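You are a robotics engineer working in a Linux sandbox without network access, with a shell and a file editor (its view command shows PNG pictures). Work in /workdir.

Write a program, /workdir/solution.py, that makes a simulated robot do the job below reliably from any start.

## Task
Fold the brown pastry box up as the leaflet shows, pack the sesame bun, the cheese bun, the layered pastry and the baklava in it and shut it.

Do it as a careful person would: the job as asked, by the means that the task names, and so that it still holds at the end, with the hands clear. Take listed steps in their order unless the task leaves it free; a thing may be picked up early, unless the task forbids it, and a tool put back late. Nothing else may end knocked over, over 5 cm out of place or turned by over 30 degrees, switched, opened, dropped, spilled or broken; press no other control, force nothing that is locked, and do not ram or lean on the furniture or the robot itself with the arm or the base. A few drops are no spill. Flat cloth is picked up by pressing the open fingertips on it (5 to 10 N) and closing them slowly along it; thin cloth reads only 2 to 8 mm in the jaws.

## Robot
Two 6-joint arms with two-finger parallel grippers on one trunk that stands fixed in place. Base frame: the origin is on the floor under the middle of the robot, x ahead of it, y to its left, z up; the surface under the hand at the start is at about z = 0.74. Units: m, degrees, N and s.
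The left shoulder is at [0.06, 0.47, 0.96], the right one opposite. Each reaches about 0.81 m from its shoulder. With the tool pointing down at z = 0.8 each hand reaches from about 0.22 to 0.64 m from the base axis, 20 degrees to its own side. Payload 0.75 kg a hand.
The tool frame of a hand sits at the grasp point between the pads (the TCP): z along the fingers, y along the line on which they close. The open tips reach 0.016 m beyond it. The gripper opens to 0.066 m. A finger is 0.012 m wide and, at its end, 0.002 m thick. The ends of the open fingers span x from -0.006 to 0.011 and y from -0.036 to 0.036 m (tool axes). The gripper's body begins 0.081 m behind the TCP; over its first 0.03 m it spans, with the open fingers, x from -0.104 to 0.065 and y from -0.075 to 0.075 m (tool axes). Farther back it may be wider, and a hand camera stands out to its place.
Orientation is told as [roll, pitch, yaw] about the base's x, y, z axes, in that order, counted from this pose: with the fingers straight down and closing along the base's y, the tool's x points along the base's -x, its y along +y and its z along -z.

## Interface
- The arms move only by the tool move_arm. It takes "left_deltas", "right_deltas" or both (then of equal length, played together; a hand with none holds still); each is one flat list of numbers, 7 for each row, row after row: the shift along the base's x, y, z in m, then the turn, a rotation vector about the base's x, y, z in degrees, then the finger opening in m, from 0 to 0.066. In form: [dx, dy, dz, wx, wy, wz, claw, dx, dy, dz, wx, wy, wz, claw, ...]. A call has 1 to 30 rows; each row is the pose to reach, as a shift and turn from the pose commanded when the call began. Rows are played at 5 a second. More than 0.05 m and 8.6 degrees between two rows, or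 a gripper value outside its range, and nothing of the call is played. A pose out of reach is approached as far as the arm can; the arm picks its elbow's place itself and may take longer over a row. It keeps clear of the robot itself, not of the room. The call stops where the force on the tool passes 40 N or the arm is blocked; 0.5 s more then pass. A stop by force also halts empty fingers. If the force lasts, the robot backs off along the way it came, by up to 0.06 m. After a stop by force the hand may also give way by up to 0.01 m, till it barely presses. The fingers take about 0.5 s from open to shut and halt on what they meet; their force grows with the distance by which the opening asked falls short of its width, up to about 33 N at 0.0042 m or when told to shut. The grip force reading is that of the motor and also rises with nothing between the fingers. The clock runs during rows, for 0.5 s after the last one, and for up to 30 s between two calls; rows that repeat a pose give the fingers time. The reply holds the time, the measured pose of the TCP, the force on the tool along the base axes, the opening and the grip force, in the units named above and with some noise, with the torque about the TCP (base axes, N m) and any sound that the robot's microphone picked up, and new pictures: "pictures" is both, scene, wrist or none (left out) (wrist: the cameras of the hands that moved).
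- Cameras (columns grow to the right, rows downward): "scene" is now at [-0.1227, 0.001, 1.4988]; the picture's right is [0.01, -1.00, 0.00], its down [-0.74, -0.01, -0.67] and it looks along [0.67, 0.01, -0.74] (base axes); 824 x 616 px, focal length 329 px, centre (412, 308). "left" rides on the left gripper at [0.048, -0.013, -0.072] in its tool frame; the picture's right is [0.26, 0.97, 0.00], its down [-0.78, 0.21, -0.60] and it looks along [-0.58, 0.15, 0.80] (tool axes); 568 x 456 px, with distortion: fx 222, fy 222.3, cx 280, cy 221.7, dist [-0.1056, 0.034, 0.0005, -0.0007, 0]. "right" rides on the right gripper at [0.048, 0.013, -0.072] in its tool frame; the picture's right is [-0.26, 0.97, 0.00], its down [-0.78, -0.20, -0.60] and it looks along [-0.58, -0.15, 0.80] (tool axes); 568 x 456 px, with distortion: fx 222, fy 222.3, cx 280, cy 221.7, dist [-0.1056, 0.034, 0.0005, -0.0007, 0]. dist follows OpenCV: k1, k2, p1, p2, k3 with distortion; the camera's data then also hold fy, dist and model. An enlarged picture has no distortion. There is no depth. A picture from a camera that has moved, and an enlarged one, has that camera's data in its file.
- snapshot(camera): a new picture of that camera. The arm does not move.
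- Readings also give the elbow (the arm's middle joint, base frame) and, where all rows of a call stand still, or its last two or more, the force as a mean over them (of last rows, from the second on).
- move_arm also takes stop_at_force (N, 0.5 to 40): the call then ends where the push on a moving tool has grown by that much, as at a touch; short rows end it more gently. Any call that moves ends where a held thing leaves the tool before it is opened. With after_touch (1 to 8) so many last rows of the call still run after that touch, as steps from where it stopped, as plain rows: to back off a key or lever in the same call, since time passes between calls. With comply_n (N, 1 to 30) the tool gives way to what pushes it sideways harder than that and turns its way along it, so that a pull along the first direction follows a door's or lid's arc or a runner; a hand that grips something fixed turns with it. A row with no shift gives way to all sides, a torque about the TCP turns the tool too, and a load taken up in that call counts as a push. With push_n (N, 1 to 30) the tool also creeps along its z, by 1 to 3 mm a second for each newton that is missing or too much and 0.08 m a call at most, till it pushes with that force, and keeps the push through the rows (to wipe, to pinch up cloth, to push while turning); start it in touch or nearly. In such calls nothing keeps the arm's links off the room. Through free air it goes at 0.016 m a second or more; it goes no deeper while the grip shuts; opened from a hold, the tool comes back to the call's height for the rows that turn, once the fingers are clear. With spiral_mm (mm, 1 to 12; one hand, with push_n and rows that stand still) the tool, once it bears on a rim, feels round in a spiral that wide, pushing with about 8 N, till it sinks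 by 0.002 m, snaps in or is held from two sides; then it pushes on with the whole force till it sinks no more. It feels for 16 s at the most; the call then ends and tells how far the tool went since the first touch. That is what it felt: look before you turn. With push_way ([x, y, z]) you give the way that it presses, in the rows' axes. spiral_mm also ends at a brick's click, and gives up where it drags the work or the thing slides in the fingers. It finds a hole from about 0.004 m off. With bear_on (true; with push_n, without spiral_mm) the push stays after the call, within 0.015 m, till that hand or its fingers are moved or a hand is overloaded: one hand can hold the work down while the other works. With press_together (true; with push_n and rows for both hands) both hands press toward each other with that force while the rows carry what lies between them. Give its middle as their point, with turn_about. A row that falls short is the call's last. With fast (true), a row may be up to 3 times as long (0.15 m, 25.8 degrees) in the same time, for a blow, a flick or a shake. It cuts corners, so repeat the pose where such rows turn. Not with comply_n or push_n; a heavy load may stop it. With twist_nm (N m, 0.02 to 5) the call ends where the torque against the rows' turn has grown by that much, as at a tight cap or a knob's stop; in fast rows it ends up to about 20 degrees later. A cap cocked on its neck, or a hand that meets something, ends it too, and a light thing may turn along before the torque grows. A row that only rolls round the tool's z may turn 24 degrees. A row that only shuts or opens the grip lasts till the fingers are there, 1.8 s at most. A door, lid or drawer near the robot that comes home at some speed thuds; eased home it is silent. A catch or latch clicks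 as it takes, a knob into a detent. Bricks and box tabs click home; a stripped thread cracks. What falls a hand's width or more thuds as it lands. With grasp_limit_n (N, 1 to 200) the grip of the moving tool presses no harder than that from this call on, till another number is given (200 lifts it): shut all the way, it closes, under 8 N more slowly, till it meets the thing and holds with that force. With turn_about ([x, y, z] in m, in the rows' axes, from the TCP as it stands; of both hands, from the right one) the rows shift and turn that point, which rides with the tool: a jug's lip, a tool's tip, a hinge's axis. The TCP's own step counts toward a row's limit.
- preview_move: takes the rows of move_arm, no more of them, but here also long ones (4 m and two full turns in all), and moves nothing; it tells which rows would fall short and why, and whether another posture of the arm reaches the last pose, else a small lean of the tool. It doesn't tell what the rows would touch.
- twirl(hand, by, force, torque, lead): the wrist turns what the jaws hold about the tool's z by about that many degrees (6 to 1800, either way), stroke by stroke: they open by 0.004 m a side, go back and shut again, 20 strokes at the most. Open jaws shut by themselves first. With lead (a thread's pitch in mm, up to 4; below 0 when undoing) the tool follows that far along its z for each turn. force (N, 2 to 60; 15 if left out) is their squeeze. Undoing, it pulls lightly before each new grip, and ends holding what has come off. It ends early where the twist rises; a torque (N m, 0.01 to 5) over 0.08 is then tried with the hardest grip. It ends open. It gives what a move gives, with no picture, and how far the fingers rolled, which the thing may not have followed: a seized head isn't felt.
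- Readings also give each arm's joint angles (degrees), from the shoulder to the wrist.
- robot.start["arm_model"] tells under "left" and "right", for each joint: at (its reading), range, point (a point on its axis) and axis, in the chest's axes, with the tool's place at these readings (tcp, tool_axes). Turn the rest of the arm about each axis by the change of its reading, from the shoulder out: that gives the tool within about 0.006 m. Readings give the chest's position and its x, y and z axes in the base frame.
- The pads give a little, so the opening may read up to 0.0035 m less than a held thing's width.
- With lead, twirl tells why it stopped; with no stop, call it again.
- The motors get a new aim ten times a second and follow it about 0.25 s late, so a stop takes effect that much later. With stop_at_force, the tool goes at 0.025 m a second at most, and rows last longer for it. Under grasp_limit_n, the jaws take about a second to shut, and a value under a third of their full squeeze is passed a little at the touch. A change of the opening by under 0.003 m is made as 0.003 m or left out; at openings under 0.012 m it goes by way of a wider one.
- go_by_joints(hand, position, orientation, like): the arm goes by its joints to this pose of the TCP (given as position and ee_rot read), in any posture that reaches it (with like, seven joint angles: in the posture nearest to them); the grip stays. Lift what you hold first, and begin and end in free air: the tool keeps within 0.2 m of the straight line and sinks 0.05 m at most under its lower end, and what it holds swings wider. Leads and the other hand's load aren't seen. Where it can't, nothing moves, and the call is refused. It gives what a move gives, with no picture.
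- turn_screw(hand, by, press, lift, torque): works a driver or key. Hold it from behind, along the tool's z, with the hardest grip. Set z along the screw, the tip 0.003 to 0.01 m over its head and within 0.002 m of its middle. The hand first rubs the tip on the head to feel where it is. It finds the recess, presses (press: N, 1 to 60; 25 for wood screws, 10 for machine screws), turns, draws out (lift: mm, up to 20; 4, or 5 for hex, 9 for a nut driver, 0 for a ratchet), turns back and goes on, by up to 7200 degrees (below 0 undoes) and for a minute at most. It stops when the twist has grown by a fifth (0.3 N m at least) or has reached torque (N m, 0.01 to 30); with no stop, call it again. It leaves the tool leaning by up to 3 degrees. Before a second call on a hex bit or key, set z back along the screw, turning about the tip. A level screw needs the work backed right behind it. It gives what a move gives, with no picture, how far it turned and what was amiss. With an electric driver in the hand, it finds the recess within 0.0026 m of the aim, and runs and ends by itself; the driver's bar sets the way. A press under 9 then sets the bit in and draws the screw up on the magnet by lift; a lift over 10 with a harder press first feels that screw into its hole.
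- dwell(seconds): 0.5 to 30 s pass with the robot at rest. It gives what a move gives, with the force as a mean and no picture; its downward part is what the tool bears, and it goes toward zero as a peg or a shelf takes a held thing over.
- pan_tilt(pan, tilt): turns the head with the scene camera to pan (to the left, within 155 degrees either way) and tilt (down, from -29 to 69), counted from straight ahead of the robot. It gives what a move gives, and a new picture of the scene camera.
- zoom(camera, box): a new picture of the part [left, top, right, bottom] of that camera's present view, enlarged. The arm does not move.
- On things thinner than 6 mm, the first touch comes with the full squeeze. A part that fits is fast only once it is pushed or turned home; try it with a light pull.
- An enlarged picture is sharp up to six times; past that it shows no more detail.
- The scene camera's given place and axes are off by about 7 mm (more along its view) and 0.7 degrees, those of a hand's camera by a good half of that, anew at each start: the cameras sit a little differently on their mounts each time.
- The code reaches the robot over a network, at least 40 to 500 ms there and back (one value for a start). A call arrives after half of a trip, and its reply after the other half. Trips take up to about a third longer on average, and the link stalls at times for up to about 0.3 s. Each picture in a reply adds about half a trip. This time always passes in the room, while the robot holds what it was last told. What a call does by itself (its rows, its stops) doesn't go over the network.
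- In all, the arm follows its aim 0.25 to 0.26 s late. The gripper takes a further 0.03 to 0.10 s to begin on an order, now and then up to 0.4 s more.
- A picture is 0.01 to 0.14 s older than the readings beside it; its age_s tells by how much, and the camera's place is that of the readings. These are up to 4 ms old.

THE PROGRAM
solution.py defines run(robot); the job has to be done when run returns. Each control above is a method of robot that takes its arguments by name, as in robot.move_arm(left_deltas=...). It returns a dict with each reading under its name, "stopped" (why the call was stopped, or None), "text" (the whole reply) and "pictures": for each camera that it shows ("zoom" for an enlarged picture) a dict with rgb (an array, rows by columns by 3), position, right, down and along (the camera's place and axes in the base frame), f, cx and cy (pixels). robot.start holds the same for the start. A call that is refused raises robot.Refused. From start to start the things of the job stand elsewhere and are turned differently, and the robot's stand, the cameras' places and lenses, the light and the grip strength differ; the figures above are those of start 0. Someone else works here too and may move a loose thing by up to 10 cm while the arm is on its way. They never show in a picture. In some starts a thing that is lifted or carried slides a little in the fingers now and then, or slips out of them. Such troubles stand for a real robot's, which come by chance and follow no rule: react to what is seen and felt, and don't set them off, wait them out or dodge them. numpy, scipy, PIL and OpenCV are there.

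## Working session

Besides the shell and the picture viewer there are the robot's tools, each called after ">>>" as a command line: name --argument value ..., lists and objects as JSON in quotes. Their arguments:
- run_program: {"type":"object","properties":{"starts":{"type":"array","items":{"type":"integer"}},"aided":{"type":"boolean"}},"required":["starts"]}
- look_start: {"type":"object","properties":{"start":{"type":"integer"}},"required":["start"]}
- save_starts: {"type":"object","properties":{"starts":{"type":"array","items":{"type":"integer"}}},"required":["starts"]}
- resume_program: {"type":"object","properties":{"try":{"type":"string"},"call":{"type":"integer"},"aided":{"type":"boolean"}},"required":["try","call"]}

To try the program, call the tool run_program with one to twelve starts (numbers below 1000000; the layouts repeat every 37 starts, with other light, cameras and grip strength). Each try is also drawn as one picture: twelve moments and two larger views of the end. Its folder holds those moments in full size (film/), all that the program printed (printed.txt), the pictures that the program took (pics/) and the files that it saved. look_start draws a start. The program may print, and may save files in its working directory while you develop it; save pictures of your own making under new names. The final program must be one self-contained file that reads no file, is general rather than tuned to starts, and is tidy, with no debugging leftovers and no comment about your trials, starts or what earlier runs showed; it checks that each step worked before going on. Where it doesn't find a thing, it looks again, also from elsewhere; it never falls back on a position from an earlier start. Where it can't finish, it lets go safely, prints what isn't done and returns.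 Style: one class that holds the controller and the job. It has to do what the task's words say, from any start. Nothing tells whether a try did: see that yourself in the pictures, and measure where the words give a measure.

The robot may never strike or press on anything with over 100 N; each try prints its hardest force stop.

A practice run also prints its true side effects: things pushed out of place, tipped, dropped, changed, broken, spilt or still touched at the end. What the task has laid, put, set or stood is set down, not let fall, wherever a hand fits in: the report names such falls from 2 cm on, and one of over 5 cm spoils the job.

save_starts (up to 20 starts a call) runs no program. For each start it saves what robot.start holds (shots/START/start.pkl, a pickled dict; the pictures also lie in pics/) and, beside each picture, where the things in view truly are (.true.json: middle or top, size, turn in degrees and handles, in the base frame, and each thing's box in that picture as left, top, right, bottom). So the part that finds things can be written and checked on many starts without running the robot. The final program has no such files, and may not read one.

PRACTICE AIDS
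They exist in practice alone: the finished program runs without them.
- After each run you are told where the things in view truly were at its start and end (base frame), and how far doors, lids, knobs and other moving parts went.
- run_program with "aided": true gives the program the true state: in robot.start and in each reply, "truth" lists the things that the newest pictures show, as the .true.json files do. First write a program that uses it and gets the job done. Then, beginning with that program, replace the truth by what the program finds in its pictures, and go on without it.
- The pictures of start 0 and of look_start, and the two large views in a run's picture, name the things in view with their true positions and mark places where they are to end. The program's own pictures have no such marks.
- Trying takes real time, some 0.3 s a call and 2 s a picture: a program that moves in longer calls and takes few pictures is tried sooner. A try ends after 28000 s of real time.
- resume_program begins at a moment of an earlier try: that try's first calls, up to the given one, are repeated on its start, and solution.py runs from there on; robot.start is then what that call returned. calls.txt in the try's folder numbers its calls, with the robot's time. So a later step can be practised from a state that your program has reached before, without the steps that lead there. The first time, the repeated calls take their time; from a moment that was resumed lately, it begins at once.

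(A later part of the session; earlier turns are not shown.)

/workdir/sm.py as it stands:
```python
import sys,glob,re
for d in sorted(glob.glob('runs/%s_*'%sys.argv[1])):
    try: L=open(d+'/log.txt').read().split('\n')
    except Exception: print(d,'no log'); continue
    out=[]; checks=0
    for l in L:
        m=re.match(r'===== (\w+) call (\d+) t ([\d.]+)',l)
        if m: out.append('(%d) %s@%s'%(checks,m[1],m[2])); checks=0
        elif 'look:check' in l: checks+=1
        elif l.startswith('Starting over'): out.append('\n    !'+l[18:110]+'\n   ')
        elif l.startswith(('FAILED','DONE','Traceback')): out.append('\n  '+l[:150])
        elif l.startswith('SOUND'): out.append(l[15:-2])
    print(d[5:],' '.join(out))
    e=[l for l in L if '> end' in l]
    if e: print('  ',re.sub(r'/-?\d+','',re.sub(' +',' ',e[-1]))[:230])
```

>>> run_program --starts '[150,159,154,153,117,122]' --aided true

```text
start 150: the program ran to its end; ended at 1001 s after 429 calls; force stops 0; side effects: none; picture: runs/093_start150/film.png
truly, at the start (base frame, m): brown pastry box middle [0.34, 0.149, 0.741], turned -10.0 degrees; sesame bun middle [0.328, -0.268, 0.759], turned 34.0 degrees; brown pastry box inside top [0.34, 0.151, 0.743], turned -10.0 degrees; cheese bun middle [0.337, -0.136, 0.759], turned 34.0 degrees; layered pastry middle [0.396, -0.222, 0.757], turned 34.0 degrees; baklava middle [0.27, -0.182, 0.756], turned 34.0 degrees; brown pastry box front wall middle [0.32, 0.033, 0.741], turned to -0.0 degrees (shut 90.0, open 0.0); brown pastry box wall top middle [0.315, 0.003, 0.741], turned to -0.0 degrees (shut 90.0, open 0.0); brown pastry box right side middle [0.452, 0.13, 0.741], turned to -0.0 degrees (shut 90.0, open 0.0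); brown pastry box right front ear middle [0.432, 0.014, 0.741], turned to -0.0 degrees (shut 90.0, open 0.0); brown pastry box left side middle [0.228, 0.168, 0.741], turned to -0.0 degrees (shut 90.0, open 0.0); brown pastry box inner wall middle [0.31, -0.026, 0.741], turned to -0.0 degrees (shut 90.0, open 0.0); brown pastry box left front ear middle [0.209, 0.052, 0.741], turned to -0.0 degrees (shut 90.0, open 0.0); brown pastry box back wall middle [0.36, 0.266, 0.741], turned to -0.0 degrees (shut 90.0, open 0.0); pastry pan middle [0.333, -0.202, 0.744], turned 34.0 degrees; brown pastry box right back ear middle [0.471, 0.246, 0.741], turned to 0.0 degrees (shut 90.0, open 0.0)
truly, at the end (base frame, m): brown pastry box middle [0.355, 0.098, 0.741], turned -1.0 degrees; brown pastry box inside top [0.355, 0.1, 0.743], turned -1.0 degrees; red napkin middle [0.579, 0.675, 0.761], its own corners [[0.563, 0.674, 0.751], [0.668, 0.68, 0.741], [0.531, 0.612, 0.752], [0.474, 0.661, 0.741]], 18% lying open; brown pastry box back wall middle [0.356, 0.191, 0.768], turned to 87.6 degrees (shut 90.0, open 0.0); brown pastry box left back ear middle [0.299, 0.188, 0.768], turned to 89.5 degrees (shut 90.0, open 0.0); pastry pan middle [0.334, -0.212, 0.744], turned 33.0 degrees; brown pastry box right back ear middle [0.413, 0.186, 0.768], turned to 89.5 degrees (shut 90.0, open 0.0)
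truly, parts that move: brown pastry box front wall turns from 90 (shut) to 0 (open) degrees: -0 at the start, -1.5 to 90.5 on the way, 89.5 at the end; brown pastry box wall top turns from 90 (shut) to 0 (open) degrees: -0 at the start, -0.1 to 95 on the way, 93.7 at the end; brown pastry box right side turns from 90 (shut) to 0 (open) degrees: -0 at the start, -0 to 160.4 on the way, 89.7 at the end; brown pastry box right front ear turns from 90 (shut) to 0 (open) degrees: -0 at the start, -76.3 to 151.5 on the way, 89.6 at the end; brown pastry box left side turns from 90 (shut) to 0 (open) degrees: -0 at the start, -0 to 160.6 on the way, 90.1 at the end; brown pastry box inner wall turns from 90 (shut) to 0 (open) degrees: -0 at the start, -0 to 109.7 on the way, 85.5 at the end; brown pastry box left front ear turns from 90 (shut) to 0 (open) degrees: -0 at the start, -77.1 to 152.3 on the way, 89.6 at the end; brown pastry box back wall turns from 90 (shut) to 0 (open) degrees: -0 at the start, -0 to 87.6 on the way, 87.6 at the end

start 159: the program ran to its end; ended at 1038 s after 442 calls; force stops 0; side effects: none; picture: runs/093_start159/film.png
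truly, at the start (base frame, m): brown pastry box middle [0.322, 0.151, 0.741], turned 19.0 degrees; sesame bun middle [0.297, -0.23, 0.759], turned -9.0 degrees; brown pastry box inside top [0.322, 0.153, 0.743], turned 19.0 degrees; cheese bun middle [0.395, -0.14, 0.759], turned -9.0 degrees; layered pastry middle [0.378, -0.243, 0.757], turned -9.0 degrees; baklava middle [0.314, -0.127, 0.756], turned -9.0 degrees; brown pastry box right side middle [0.429, 0.188, 0.741], turned to -0.0 degrees (shut 90.0, open 0.0); brown pastry box right front ear middle [0.467, 0.077, 0.741], turned to -0.0 degrees (shut 90.0, open 0.0); brown pastry box front wall middle [0.361, 0.039, 0.741], turned to -0.0 degrees (shut 90.0, open 0.0); brown pastry box wall top middle [0.37, 0.011, 0.741], turned to -0.0 degrees (shut 90.0, open 0.0); brown pastry box right back ear middle [0.391, 0.299, 0.741], turned to 0.0 degrees (shut 90.0, open 0.0); brown pastry box back wall middle [0.284, 0.263, 0.741], turned to -0.0 degrees (shut 90.0, open 0.0); brown pastry box inner wall middle [0.38, -0.017, 0.741], turned to -0.0 degrees (shut 90.0, open 0.0); brown pastry box left side middle [0.215, 0.114, 0.741], turned to 0.0 degrees (shut 90.0, open 0.0); brown pastry box left front ear middle [0.254, 0.003, 0.741], turned to -0.0 degrees (shut 90.0, open 0.0); pastry pan middle [0.346, -0.185, 0.744], turned -9.0 degrees
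truly, at the end (base frame, m): brown pastry box middle [0.353, 0.096, 0.741], turned -1.0 degrees; brown pastry box inside top [0.353, 0.098, 0.743], turned -1.0 degrees; brown pastry box left back ear middle [0.298, 0.186, 0.768], turned to 89.5 degrees (shut 90.0, open 0.0); brown pastry box back wall middle [0.356, 0.189, 0.768], turned to 87.5 degrees (shut 90.0, open 0.0); red napkin middle [0.579, 0.725, 0.761], its own corners [[0.563, 0.724, 0.751], [0.668, 0.73, 0.741], [0.531, 0.662, 0.752], [0.474, 0.711, 0.741]], 18% lying open
truly, parts that move: brown pastry box right side turns from 90 (shut) to 0 (open) degrees: -0 at the start, -0 to 160.2 on the way, 89.8 at the end; brown pastry box right front ear turns from 90 (shut) to 0 (open) degrees: -0 at the start, -75.8 to 149 on the way, 89.6 at the end; brown pastry box front wall turns from 90 (shut) to 0 (open) degrees: -0 at the start, -2.8 to 90.4 on the way, 89.5 at the end; brown pastry box wall top turns from 90 (shut) to 0 (open) degrees: -0 at the start, -0.1 to 85.9 on the way, 85.1 at the end; brown pastry box right back ear turns from 90 (shut) to 0 (open) degrees: 0 at the start, -75.7 to 154 on the way, 87.2 at the end; brown pastry box back wall turns from 90 (shut) to 0 (open) degrees: -0 at the start, -0 to 87.5 on the way, 87.5 at the end; brown pastry box inner wall turns from 90 (shut) to 0 (open) degrees: -0 at the start, -0 to 109.6 on the way, 94.1 at the end; brown pastry box left side turns from 90 (shut) to 0 (open) degrees: 0 at the start, 0 to 161.4 on the way, 89.8 at the end

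start 154: the program ran to its end; ended at 1082 s after 431 calls; force stops 0; side effects: none; picture: runs/093_start154/film.png
truly, at the start (base frame, m): brown pastry box middle [0.328, 0.223, 0.741], turned 7.0 degrees; sesame bun middle [0.439, -0.078, 0.759], turned -151.0 degrees; brown pastry box inside top [0.327, 0.225, 0.743], turned 7.0 degrees; cheese bun middle [0.418, -0.208, 0.759], turned -151.0 degrees; layered pastry middle [0.368, -0.118, 0.757], turned -151.0 degrees; baklava middle [0.49, -0.169, 0.756], turned -151.0 degrees; pastry pan middle [0.429, -0.143, 0.744], turned -151.0 degrees; brown pastry box inner wall middle [0.349, 0.047, 0.741], turned to -0.0 degrees (shut 90.0, open 0.0); brown pastry box front wall middle [0.342, 0.106, 0.741], turned to -0.0 degrees (shut 90.0, open 0.0); brown pastry box wall top middle [0.346, 0.076, 0.741], turned to -0.0 degrees (shut 90.0, open 0.0); brown pastry box left front ear middle [0.23, 0.093, 0.741], turned to -0.0 degrees (shut 90.0, open 0.0); brown pastry box left side middle [0.215, 0.209, 0.741], turned to -0.0 degrees (shut 90.0, open 0.0); brown pastry box right front ear middle [0.454, 0.12, 0.741], turned to -0.0 degrees (shut 90.0, open 0.0); brown pastry box right side middle [0.44, 0.237, 0.741], turned to -0.0 degrees (shut 90.0, open 0.0); brown pastry box back wall middle [0.313, 0.341, 0.741], turned to -0.0 degrees (shut 90.0, open 0.0); brown pastry box left back ear middle [0.201, 0.326, 0.741], turned to 0.0 degrees (shut 90.0, open 0.0)
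truly, at the end (base frame, m): brown pastry box middle [0.345, 0.109, 0.741], turned 0.0 degrees; brown pastry box inside top [0.345, 0.111, 0.743], turned 0.0 degrees; brown pastry box left back ear middle [0.288, 0.198, 0.768], turned to 89.7 degrees (shut 90.0, open 0.0); brown pastry box back wall middle [0.345, 0.201, 0.768], turned to 90.1 degrees (shut 90.0, open 0.0); brown pastry box right back ear middle [0.403, 0.197, 0.768], turned to 89.7 degrees (shut 90.0, open 0.0)
truly, parts that move: brown pastry box inner wall turns from 90 (shut) to 0 (open) degrees: -0 at the start, -0 to 110.2 on the way, 89 at the end; brown pastry box front wall turns from 90 (shut) to 0 (open) degrees: -0 at the start, -1.3 to 90.5 on the way, 89.5 at the end; brown pastry box wall top turns from 90 (shut) to 0 (open) degrees: -0 at the start, -0.1 to 91.7 on the way, 90.2 at the end; brown pastry box left front ear turns from 90 (shut) to 0 (open) degrees: -0 at the start, -77.4 to 152.9 on the way, 89.6 at the end; brown pastry box left side turns from 90 (shut) to 0 (open) degrees: -0 at the start, -0 to 160.7 on the way, 89.5 at the end; brown pastry box right front ear turns from 90 (shut) to 0 (open) degrees: -0 at the start, -75.3 to 152.9 on the way, 89.6 at the end; brown pastry box right side turns from 90 (shut) to 0 (open) degrees: -0 at the start, -0 to 160.1 on the way, 89.4 at the end; brown pastry box back wall turns from 90 (shut) to 0 (open) degrees: -0 at the start, -0.4 to 90.1 on the way, 90.1 at the end

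start 153: the program ran to its end; ended at 282 s after 120 calls; force stops 1, the hardest at 40 N; side effects: none; picture: runs/093_start153/film.png
truly, at the start (base frame, m): brown pastry box middle [0.357, 0.152, 0.741], turned 4.0 degrees; sesame bun middle [0.457, -0.235, 0.759], turned -149.0 degrees; brown pastry box inside top [0.356, 0.154, 0.743], turned 4.0 degrees; cheese bun middle [0.441, -0.366, 0.759], turned -149.0 degrees; layered pastry middle [0.387, -0.277, 0.757], turned -149.0 degrees; baklava middle [0.511, -0.324, 0.756], turned -149.0 degrees; pastry pan middle [0.449, -0.3, 0.744], turned -149.0 degrees; brown pastry box left front ear middle [0.251, 0.028, 0.741], turned to -0.0 degrees (shut 90.0, open 0.0); brown pastry box front wall middle [0.364, 0.034, 0.741], turned to -0.0 degrees (shut 90.0, open 0.0); brown pastry box wall top middle [0.366, 0.005, 0.741], turned to -0.0 degrees (shut 90.0, open 0.0); brown pastry box left side middle [0.244, 0.145, 0.741], turned to 0.0 degrees (shut 90.0, open 0.0); brown pastry box inner wall middle [0.368, -0.025, 0.741], turned to -0.0 degrees (shut 90.0, open 0.0); brown pastry box right front ear middle [0.477, 0.042, 0.741], turned to -0.0 degrees (shut 90.0, open 0.0); brown pastry box right side middle [0.47, 0.16, 0.741], turned to 0.0 degrees (shut 90.0, open 0.0); brown pastry box left back ear middle [0.236, 0.262, 0.741], turned to 0.0 degrees (shut 90.0, open 0.0); brown pastry box back wall middle [0.349, 0.27, 0.741], turned to -0.0 degrees (shut 90.0, open 0.0)
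truly, at the end (base frame, m): brown pastry box middle [0.369, 0.209, 0.742], turned 1.0 degrees; sesame bun middle [0.457, -0.235, 0.759], turned -149.0 degrees; brown pastry box inside top [0.369, 0.211, 0.743], turned 1.0 degrees; cheese bun middle [0.441, -0.366, 0.759], turned -149.0 degrees; layered pastry middle [0.387, -0.277, 0.757], turned -149.0 degrees; baklava middle [0.511, -0.324, 0.756], turned -149.0 degrees; brown pastry box lid flap middle [0.363, 0.549, 0.742], turned to 0.1 degrees (shut 90.0, open 0.0); brown pastry box left lid wing middle [0.262, 0.442, 0.742], turned to 0.1 degrees (shut 90.0, open 0.0); brown pastry box lid middle [0.365, 0.441, 0.741], turned to 0.0 degrees (shut 90.0, open 0.0); brown pastry box right lid wing middle [0.467, 0.446, 0.742], turned to 0.2 degrees (shut 90.0, open 0.0); brown pastry box back wall middle [0.367, 0.328, 0.741], turned to -0.0 degrees (shut 90.0, open 0.0); brown pastry box left back ear middle [0.254, 0.325, 0.742], turned to 0.0 degrees (shut 90.0, open 0.0); brown pastry box right back ear middle [0.48, 0.329, 0.742], turned to 0.0 degrees (shut 90.0, open 0.0); pastry pan middle [0.449, -0.3, 0.744], turned -149.0 degrees; red napkin middle [0.579, 0.675, 0.761], its own corners [[0.563, 0.674, 0.751], [0.668, 0.68, 0.741], [0.531, 0.612, 0.752], [0.474, 0.661, 0.741]], 18% lying open; brown pastry box left side middle [0.255, 0.208, 0.742], turned to 0.0 degrees (shut 90.0, open 0.0)
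truly, parts that move: brown pastry box left front ear turns from 90 (shut) to 0 (open) degrees: -0 at the start, -0 to -0 on the way, 0 at the end; brown pastry box front wall turns from 90 (shut) to 0 (open) degrees: -0 at the start, -0 to -0 on the way, 0 at the end; brown pastry box wall top turns from 90 (shut) to 0 (open) degrees: -0 at the start, -0.1 to -0 on the way, -0.1 at the end; brown pastry box left side turns from 90 (shut) to 0 (open) degrees: 0 at the start, 0 to 0 on the way, 0 at the end; brown pastry box inner wall turns from 90 (shut) to 0 (open) degrees: -0 at the start, -0 to 0.1 on the way, 0.1 at the end; brown pastry box right front ear turns from 90 (shut) to 0 (open) degrees: -0 at the start, -0 to -0 on the way, 0 at the end; brown pastry box right side turns from 90 (shut) to 0 (open) degrees: 0 at the start, 0 to 0 on the way, 0 at the end; brown pastry box left back ear turns from 90 (shut) to 0 (open) degrees: 0 at the start, 0 to 0 on the way, 0 at the end

start 117: the program ran to its end; ended at 1056 s after 440 calls; force stops 1, the hardest at 40 N; side effects: none; picture: runs/093_start117/film.png
truly, at the start (base frame, m): brown pastry box middle [0.328, 0.223, 0.741], turned 7.0 degrees; sesame bun middle [0.439, -0.078, 0.759], turned -151.0 degrees; brown pastry box inside top [0.327, 0.225, 0.743], turned 7.0 degrees; cheese bun middle [0.418, -0.208, 0.759], turned -151.0 degrees; layered pastry middle [0.368, -0.118, 0.757], turned -151.0 degrees; baklava middle [0.49, -0.169, 0.756], turned -151.0 degrees; brown pastry box front wall middle [0.342, 0.106, 0.741], turned to -0.0 degrees (shut 90.0, open 0.0); brown pastry box wall top middle [0.346, 0.076, 0.741], turned to -0.0 degrees (shut 90.0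, open 0.0); brown pastry box left front ear middle [0.23, 0.093, 0.741], turned to -0.0 degrees (shut 90.0, open 0.0); brown pastry box left side middle [0.215, 0.209, 0.741], turned to -0.0 degrees (shut 90.0, open 0.0); brown pastry box inner wall middle [0.349, 0.047, 0.741], turned to -0.0 degrees (shut 90.0, open 0.0); brown pastry box right front ear middle [0.454, 0.12, 0.741], turned to -0.0 degrees (shut 90.0, open 0.0); brown pastry box right side middle [0.44, 0.237, 0.741], turned to -0.0 degrees (shut 90.0, open 0.0); brown pastry box back wall middle [0.313, 0.341, 0.741], turned to -0.0 degrees (shut 90.0, open 0.0); pastry pan middle [0.429, -0.143, 0.744], turned -151.0 degrees; brown pastry box left back ear middle [0.201, 0.326, 0.741], turned to 0.0 degrees (shut 90.0, open 0.0)
truly, at the end (base frame, m): brown pastry box middle [0.345, 0.11, 0.741], turned -1.0 degrees; brown pastry box inside top [0.345, 0.112, 0.743], turned -1.0 degrees; brown pastry box left back ear middle [0.289, 0.2, 0.768], turned to 89.8 degrees (shut 90.0, open 0.0); brown pastry box back wall middle [0.346, 0.202, 0.768], turned to 90.3 degrees (shut 90.0, open 0.0); brown pastry box right back ear middle [0.404, 0.198, 0.768], turned to 89.8 degrees (shut 90.0, open 0.0)
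truly, parts that move: brown pastry box front wall turns from 90 (shut) to 0 (open) degrees: -0 at the start, -3.2 to 90.5 on the way, 89.5 at the end; brown pastry box wall top turns from 90 (shut) to 0 (open) degrees: -0 at the start, -1 to 94.9 on the way, 91.3 at the end; brown pastry box left front ear turns from 90 (shut) to 0 (open) degrees: -0 at the start, -78.1 to 152.9 on the way, 89.6 at the end; brown pastry box left side turns from 90 (shut) to 0 (open) degrees: -0 at the start, -0 to 160.9 on the way, 89.3 at the end; brown pastry box inner wall turns from 90 (shut) to 0 (open) degrees: -0 at the start, -0 to 109.2 on the way, 88 at the end; brown pastry box right front ear turns from 90 (shut) to 0 (open) degrees: -0 at the start, -77.1 to 152.9 on the way, 89.6 at the end; brown pastry box right side turns from 90 (shut) to 0 (open) degrees: -0 at the start, -0 to 160.6 on the way, 89.5 at the end; brown pastry box back wall turns from 90 (shut) to 0 (open) degrees: -0 at the start, -2.9 to 90.3 on the way, 90.3 at the end

start 122: the program ran to its end; ended at 1092 s after 454 calls; force stops 2, the hardest at 40 N; side effects: none; picture: runs/093_start122/film.png
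truly, at the start (base frame, m): brown pastry box middle [0.322, 0.151, 0.741], turned 19.0 degrees; sesame bun middle [0.297, -0.23, 0.759], turned -9.0 degrees; brown pastry box inside top [0.322, 0.153, 0.743], turned 19.0 degrees; cheese bun middle [0.395, -0.14, 0.759], turned -9.0 degrees; layered pastry middle [0.378, -0.243, 0.757], turned -9.0 degrees; baklava middle [0.314, -0.127, 0.756], turned -9.0 degrees; pastry pan middle [0.346, -0.185, 0.744], turned -9.0 degrees; brown pastry box inner wall middle [0.38, -0.017, 0.741], turned to -0.0 degrees (shut 90.0, open 0.0); brown pastry box wall top middle [0.37, 0.011, 0.741], turned to -0.0 degrees (shut 90.0, open 0.0); brown pastry box left front ear middle [0.254, 0.003, 0.741], turned to -0.0 degrees (shut 90.0, open 0.0); brown pastry box left side middle [0.215, 0.114, 0.741], turned to 0.0 degrees (shut 90.0, open 0.0); brown pastry box front wall middle [0.361, 0.039, 0.741], turned to -0.0 degrees (shut 90.0, open 0.0); brown pastry box left back ear middle [0.177, 0.226, 0.741], turned to 0.0 degrees (shut 90.0, open 0.0); brown pastry box back wall middle [0.284, 0.263, 0.741], turned to -0.0 degrees (shut 90.0, open 0.0); brown pastry box right side middle [0.429, 0.188, 0.741], turned to -0.0 degrees (shut 90.0, open 0.0); brown pastry box right front ear middle [0.467, 0.077, 0.741], turned to -0.0 degrees (shut 90.0, open 0.0)
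truly, at the end (base frame, m): brown pastry box middle [0.353, 0.098, 0.741], turned -1.0 degrees; brown pastry box inside top [0.353, 0.1, 0.743], turned -1.0 degrees; brown pastry box left back ear middle [0.298, 0.188, 0.768], turned to 89.5 degrees (shut 90.0, open 0.0); brown pastry box back wall middle [0.355, 0.191, 0.768], turned to 87.6 degrees (shut 90.0, open 0.0); pastry pan middle [0.348, -0.197, 0.744], turned -11.0 degrees; red napkin middle [0.579, 0.725, 0.761], its own corners [[0.563, 0.724, 0.751], [0.668, 0.73, 0.741], [0.531, 0.662, 0.752], [0.474, 0.711, 0.741]], 18% lying open
truly, parts that move: brown pastry box inner wall turns from 90 (shut) to 0 (open) degrees: -0 at the start, -0 to 110.2 on the way, 88.3 at the end; brown pastry box wall top turns from 90 (shut) to 0 (open) degrees: -0 at the start, -0.1 to 95 on the way, 91 at the end; brown pastry box left front ear turns from 90 (shut) to 0 (open) degrees: -0 at the start, -74.7 to 152.2 on the way, 89.6 at the end; brown pastry box left side turns from 90 (shut) to 0 (open) degrees: 0 at the start, 0 to 159.9 on the way, 90.5 at the end; brown pastry box front wall turns from 90 (shut) to 0 (open) degrees: -0 at the start, -1.6 to 90.5 on the way, 89.5 at the end; brown pastry box left back ear turns from 90 (shut) to 0 (open) degrees: 0 at the start, -74.7 to 153.5 on the way, 89.5 at the end; brown pastry box back wall turns from 90 (shut) to 0 (open) degrees: -0 at the start, -0.1 to 87.6 on the way, 87.6 at the end; brown pastry box right side turns from 90 (shut) to 0 (open) degrees: -0 at the start, -0 to 159.7 on the way, 90.1 at the end
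```

```bash
cd /workdir && cp final_v091.py solution.py; python3 sm.py 093 | cut -c1-220 | grep -v "> end" | head -50; grep -E "look:|bring_to|Start|STOP|cal cost|^left|^right|^scene|Stopped" runs/093_start153/log.txt | cut -c1-150 | head -50
```

```text
093_start117 (0) s0@0 (0) s1@19 (3) s2@105 
    !the arm was stopped: stopped in row 18 (left hand): the force on the tool passed its limit a
    (4) s3@180 click, click (3) s4@237 (3) s5@281 (4) s6@318 (1) s7@330 (5) s8@419 (1) end@439 
  DONE t 1050.8
093_start122 (0) s0@0 
    !the left hand's camera does not see the flat box.
    
    !the left hand's camera does not see the flat box.
    (0) s1@37 
    !the arm was stopped: stopped in row 6 (left hand): the force on the tool passed its limit at
    (3) s2@142 (4) s3@187 
    !the arm was stopped: stopped in row 4 (left hand): the force on the tool passed its limit at
    click, click (3) s4@260 (3) s5@294 (4) s6@331 (1) s7@343 (5) s8@433 (1) end@453 
  DONE t 1087.3
093_start150 (0) s0@0 (0) s1@19 (3) s2@105 (4) s3@150 click, click (4) s4@236 (3) s5@270 (4) s6@307 (1) s7@319 (5) s8@408 (1) end@428 
  DONE t 996.9
093_start153 (0) s0@0 (0) s1@19 
    !the right hand cannot go to [0.4 0.1 0.7].
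    
    !the right hand cannot go to [0.4 0.1 0.7].
    
    !the arm fell short.
    
    !the arm fell short.
    
    !the arm fell short.
    
    !the arm fell short.
    
    !the arm fell short.
    
    !the arm fell short.
    
  FAILED raising the sides a side does not stay up
093_start154 (0) s0@0 (0) s1@19 (3) s2@105 (4) s3@150 click, click (4) s4@238 (3) s5@272 (4) s6@309 (1) s7@321 (5) s8@410 (1) end@430 
  DONE t 1076.3
093_start159 (0) s0@0 (0) s1@19 (4) s2@117 (4) s3@162 click, click (4) s4@238 (3) s5@272 (4) s6@309 (1) s7@321 (5) s8@421 (1) end@441 
  DONE t 1033.8
  > look:calibrate [11] true [0.357, 0.152, 0.741] 4.0 tilt 0 est-true [-8.7 -5.5] 3.0 q 0.99 
  > look:calibrate [19] true [0.357, 0.152, 0.741] 4.0 tilt 0 est-true [-1.5  2.7] 3.9 q 0.99 
cal cost 24.1 [0.5 0.7 1.4 1.3 2.6 1.1 1.7 1.3 1.4 1.3 1.8 0.9 1.1]
left [-1.6 -0.2  0.3  2.3  1.7  1.4] [-0.4  5.2  2.8  0.2 -0.1 -0.1]
right [-0.7 -0.5  0.4  2.7 -0.6  2. ] [-2.7 -0.9 -2.4 -0.2  0.4  0.4]
scene [-1.1  4.9 -0.2  0.3 -0.8 -0.8]
  bring_to [360. 205.   0.] from [355.5 154.7   3.9]
  > look:confirm_box [21] true [0.357, 0.152, 0.741] 4.0 tilt 0 est-true [-1.5  2.7] 3.8 q 0.99 
  > look:confirm_box [25] true [0.357, 0.152, 0.742] 4.0 tilt 0 est-true [-1.6  2.7] 3.8 q 0.99 
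Starting over, as the right hand cannot go to [0.4 0.1 0.7].
STOPPED stopped in row 2 (left hand): the force on the tool passed its limit at 40 N (the readings are from after the stop); the commanded pose is now
  > look:take_stock [36] true [0.36, 0.149, 0.742] 3.0 tilt 0 est-true [-1.8  2.3] 3.2 q 0.99 S+=0?/1
  bring_to [360. 205.   0.] from [358.2 151.3   3.2]
  > look:confirm_box [38] true [0.36, 0.149, 0.742] 3.0 tilt 0 est-true [-1.8  2.3] 3.2 q 0.99 S+=0/1
  > look:confirm_box [42] true [0.36, 0.149, 0.742] 3.0 tilt 0 est-true [-1.6  2.2] 3.2 q 0.99 S+=0/1
Starting over, as the right hand cannot go to [0.4 0.1 0.7].
  > look:take_stock [52] true [0.358, 0.152, 0.742] 3.0 tilt 0 est-true [-1.7  1.9] 3.5 q 0.99 S+=0?/1
  bring_to [360. 205.   0.] from [356.3 153.9   3.5]
  > look:confirm_box [54] true [0.358, 0.152, 0.742] 3.0 tilt 0 est-true [-1.6  2. ] 3.5 q 0.99 S+=0/1
  > look:confirm_box [58] true [0.358, 0.152, 0.742] 3.0 tilt 0 est-true [-1.5  2. ] 3.5 q 0.99 S+=0/1
  > look:bring_to [64] true [0.365, 0.211, 0.742] 1.0 tilt 0 est-true [-0.7  2.6] 0.7 q 0.99 S+=0?/1
  > look:confirm_box [67] true [0.365, 0.211, 0.742] 1.0 tilt 0 est-true [-1.1  2.5] 0.7 q 0.99 S+=0/1
STOPPED None ['right hand out of reach, approached as far as the arm can: row 4 (row 4: joint 2 at its end (1 is at the shoulder); short by 0.011 m an
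Starting over, as the arm fell short.
  > look:take_stock [74] true [0.365, 0.211, 0.742] 1.0 tilt 0 est-true [-0.8  3.2] 0.7 q 0.99 S+=0?/1
  bring_to [360. 205.   0.] from [364.2 214.2   0.7]
  > look:confirm_box [76] true [0.365, 0.211, 0.742] 1.0 tilt 0 est-true [-0.5  3.2] 0.8 q 0.99 S+=0/1
STOPPED None ['right hand out of reach, approached as far as the arm can: row 5 (row 5: joint 2 at its end (1 is at the shoulder); short by 0.023 m an
Starting over, as the arm fell short.
  > look:take_stock [83] true [0.366, 0.21, 0.742] 1.0 tilt 0 est-true [-1.2  2.7] 0.8 q 0.99 S+=0?/1
  bring_to [360. 205.   0.] from [364.8 212.7   0.8]
  > look:confirm_box [85] true [0.366, 0.21, 0.742] 1.0 tilt 0 est-true [-0.9  2.8] 0.8 q 0.99 S+=0/1
STOPPED None ['right hand out of reach, approached as far as the arm can: row 5 (row 5: joint 2 at its end (1 is at the shoulder); short by 0.034 m an
Starting over, as the arm fell short.
  > look:take_stock [92] true [0.367, 0.211, 0.742] 1.0 tilt 0 est-true [-1.7  3.1] 0.8 q 0.98 S+=0?/1
  bring_to [360. 205.   0.] from [365.3 214.1   0.8]
  > look:confirm_box [94] true [0.367, 0.211, 0.742] 1.0 tilt 0 est-true [-1.3  3.1] 0.9 q 0.99 S+=0/1
STOPPED None ['right hand out of reach, approached as far as the arm can: row 5 (row 5: joint 2 at its end (1 is at the shoulder); short by 0.034 m an
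Starting over, as the arm fell short.
  > look:take_stock [101] true [0.368, 0.21, 0.742] 1.0 tilt 0 est-true [-1.6  3.2] 0.9 q 0.99 S+=0?/1
  bring_to [360. 205.   0.] from [366.4 213.2   0.9]
  > look:confirm_box [103] true [0.368, 0.21, 0.742] 1.0 tilt 0 est-true [-1.7  3.2] 0.9 q 0.99 S+=0/1
STOPPED None ['right hand out of reach, approached as far as the arm can: row 5 (row 5: joint 2 at its end (1 is at the shoulder); short by 0.023 m an
Starting over, as the arm fell short.
  > look:take_stock [110] true [0.368, 0.209, 0.742] 1.0 tilt 0 est-true [-1.3  2.2] 1.0 q 0.99 S+=0?/1
  bring_to [360. 205.   0.] from [366.7 211.2   1. ]
  > look:confirm_box [112] true [0.368, 0.209, 0.742] 1.0 tilt 0 est-true [-1.3  2.3] 1.0 q 0.99 S+=0/1
STOPPED None ['right hand out of reach, approached as far as the arm can: row 5 (row 5: joint 2 at its end (1 is at the shoulder); short by 0.035 m an
Starting over, as the arm fell short.
  > look:take_stock [119] true [0.369, 0.209, 0.742] 1.0 tilt 0 est-true [-1.9  3.2] 1.0 q 0.99 S+=0?/1
```

```bash
cd /workdir && head -34 runs/093_start122/log.txt | cut -c1-150; grep -B4 -A1 "STOPPED" runs/093_start122/log.txt | grep -v "^Start" | cut -c1-150; grep -B3 -A1 "STOPPED" runs/093_start117/log.txt | cut -c1-150; grep MOVED runs/093_start*/log.txt | grep -E "pan|leaf|napk"; cat pv.py | head -30
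```

```text
===== s0 call 0 t 0.0
shot scene q 0.99 hits 298 None
shot left q 0.88 hits 131 [ 59.  15. 108. -30.  47. 120.]
shot left q 0.70 hits 111 [ 54.  33.  82. -12.  78.  71.]
SETTLE left [ 0.9 -3.1 -0.6]
Starting over, as the left hand's camera does not see the flat box.
shot scene q 0.99 hits 298 None
SETTLE left [-2.3  2.9 -1.1]
shot left q 0.77 hits 114 [ 59.  15. 112. -32.  44. 126.]
shot left q 0.95 hits 145 [ 55.  33.  82. -13.  78.  73.]
Starting over, as the left hand's camera does not see the flat box.
shot scene q 0.99 hits 298 None
shot left q 0.97 hits 204 [ 50.  24.  93.  -0.  66. 145.]
shot left q 0.95 hits 140 [ 61.  16. 108. -27.  48. 126.]
shot left q 0.89 hits 260 [44. 32. 80. 16. 83. 43.]
shot left q 0.98 hits 178 [ 40.  13. 114.  41.  38. -19.]
shot left q 0.99 hits 157 [ 51.  23.  93.   3.  64. -36.]
shot left q 0.98 hits 161 [56. 34. 76. -8. 87. 71.]
SETTLE left [-2.5 -1.4 -1.5]
  > look:calibrate [29] true [0.322, 0.151, 0.741] 19.0 tilt 0 est-true [-0.8  5.4] 20.0 q 1.00 
shot right q 0.93 hits 244 [ 57.  34.  77.   8.  43. -36.]
shot right q 0.97 hits 291 [ 57.  46.  52.   4.  77. -21.]
shot right q 0.92 hits 104 [ 67.  37.  74. -29.  51.  34.]
shot right q 0.98 hits 224 [57. 28. 93.  9. 21. 13.]
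shot right q 1.00 hits 251 [50. 47. 53. 26. 74. 44.]
shot right q 0.98 hits 208 [53. 32. 83. 23. 39. 70.]
  > look:calibrate [37] true [0.322, 0.151, 0.741] 19.0 tilt 0 est-true [-6.4 -0.6] 19.2 q 1.00 
cal cost 30.3 [0.3 1.3 2.2 1.  1.1 1.1 4.3 1.3 0.6 2.8 1.4 1.3 1.3]
left [ 1.6 -0.1  0.3 -2.9 -0.  -1.7] [-2.3  2.8 -1.5  0.5  0.2  0.2]
right [ 0.4  0.1  0.3 -1.3  0.7 -2. ] [ 3.9 -1.  -2.9 -0.1 -0.1 -0.2]
scene [  1.7   6.5 -19.5  -0.6   0.5  -0.7]
  > cal [37] true [0.322, 0.151, 0.741] 19.0 tilt 0 est-true [-6.4 -0.6] 19.2  
edge 0.214
===== s1 call 37 t 134.3
[41] press_down:1096 l B [ 54.2 179.8   4.2] err [-0.9 -0.2  1.2] F [-2.5  3.4 28.5] g 0.0 q [ 26  18 136   3  27  94]
  > look:confirm_box [43] true [0.322, 0.151, 0.742] 19.0 tilt 0 est-true [-6.3 -0.6] 19.2 q 0.97 
[44] hover:1081 r B [ -13.9 -166.4   18.4] err [-3.   1.6  1.4] F [0.2 0.3 1.2] g 0.0 q [56 53 61  1 66 19]
[45] press_down:1096 r B [ -14.2 -166.4    3. ] err [-3.3  1.6  0. ] F [ 1.8  1.5 16.7] g 0.0 q [57 54 61  1 64 19]
STOPPED stopped in row 6 (left hand): the force on the tool passed its limit at 40 N (the readings are from after the stop); the commanded pose is now
[46] drag:1143 l B [133.7 181.5   4.2] err [0. 0. 0.] F [ 4.2 -1.4  0.6] g 0.0 q [ 16  24 123   3  33  82]
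--
MOVED cheese bun [223..224] [ 2. -9.  0.]
MOVED layered pastry [223..224] [ 0. -9.  0.]
MOVED baklava [223..224] [ 2. -7.  0.]
MOVED pastry pan [223..224] [  1. -10.   0.]
STOPPED stopped in row 4 (left hand): the force on the tool passed its limit at 40 N (the readings are from after the stop); the commanded pose is now
[224] stand_front_wall_up:1372 r B [   4.8 -185.5   47.1] err [0. 0. 0.] F [-2.9 -7.7  8.4] g 63.0 q [ 44  34 106  66  26  -8]
MOVED cheese bun [126..127] [-1. -4.  0.]
MOVED layered pastry [126..127] [ 0. -3.  0.]
MOVED baklava [126..127] [-1. -6.  0.]
STOPPED stopped in row 18 (left hand): the force on the tool passed its limit at 40 N (the readings are from after the stop); the commanded pose is no
[127] fold_ear:1326 l B [-46.  102.3  34.2] err [0. 0. 0.] F [ 1.3 -0.  -1.2] g 17.5 q [ 29  21 119   1  47  10]
runs/093_start117/log.txt:MOVED pastry pan [108..109] [1. 3. 0.]
runs/093_start117/log.txt:MOVED pastry pan [125..128] [-1. -5.  0.]
runs/093_start117/log.txt:MOVED pastry pan [216..345] [ 2. -5.  0.]
runs/093_start122/log.txt:MOVED pastry pan [223..224] [  1. -10.   0.]
runs/093_start150/log.txt:MOVED pastry pan [196..206] [  1. -10.   0.]
runs/093_start154/log.txt:MOVED pastry pan [32..83] [ 0. -3.  0.]
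runs/093_start154/log.txt:MOVED pastry pan [186..250] [ 2. -2.  0.]
from hm import *
import json,pickle
def load(path):
    j=json.load(open(path.replace('.png','.json'))); j=dict(j); j['rgb']=cv2.imread(path)[...,::-1].copy()
    for k,a in (('f','focal'),('f','fx')):
        if k not in j and a in j: j[k]=j[a]
    return make_view(j)
def kept(v):
    w=make_view(dict(rgb=cv2.imdecode(v['png'],1),position=v['pose'][:3,3],right=v['pose'][:3,0],down=v['pose'][:3,1],along=v['pose'][:3,2],f=v['focal'][0],fy=v['focal'][1],cx=v['centre'][0]+.5,cy=v['centre'][1]+.5,dist=v['lens'])); return w
def true(s):
    T={}
    for f in glob.glob(f'shots/{s}/pics/*.true.json'):
        j=json.load(open(f)); j=j if isinstance(j,list) else j.get('things',j)
        for t in j: T[t['name']]=t
    return T
def start(s): return make_view(pickle.load(open(f'shots/{s}/start.pkl','rb'))['pictures']['scene'])
```

```bash
cd /workdir; ls; wc -l src/*.py
```

```text
__pycache__
an1.py
an2.py
cam.py
cdiff.py
dry.py
e1.py
e2.py
e3.py
ed.py
ends.py
err007.pkl
ex
final_v091.py
hm.py
lg.sh
lg2.sh
lg3.sh
lib0.py
lib1.py
m.png
mk.py
mk.sh
mk2.py
mont.py
pics
pv.py
rp.py
runs
shots
sm.py
solution.py
src
src_old1
src_v072
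src_v074
src_v082
src_v083
src_v089
src_v090
src_v091
st1.py
start0
study.pkl
summ.py
t1.py
t10.py
t11.py
t12.py
t13.py
t14.py
t15.py
t16.py
t17.py
t18.py
t19.py
t2.py
t20.py
t21.py
t22.py
t23.py
t24.py
t25.py
t26.py
t27.py
t28.py
t29.py
t3.py
t30.py
t31.py
t32.py
t33.py
t34.py
t35.py
t36.py
t37.py
t38.py
t39.py
t4.py
t40.py
t41.py
t42.py
t43.py
t44.py
t45.py
t46.py
t47.py
t48.py
t5.py
t50.py
t51.py
t52.py
t53.py
t54.py
t55.py
t56.py
t6.py
t7.py
t8.py
t9.py
unused.py
vis.py
  546 src/a_math.py
   98 src/b_pastry.py
  423 src/c_ctrl.py
  681 src/d_job.py
   91 src/dev.py
 1839 total
```

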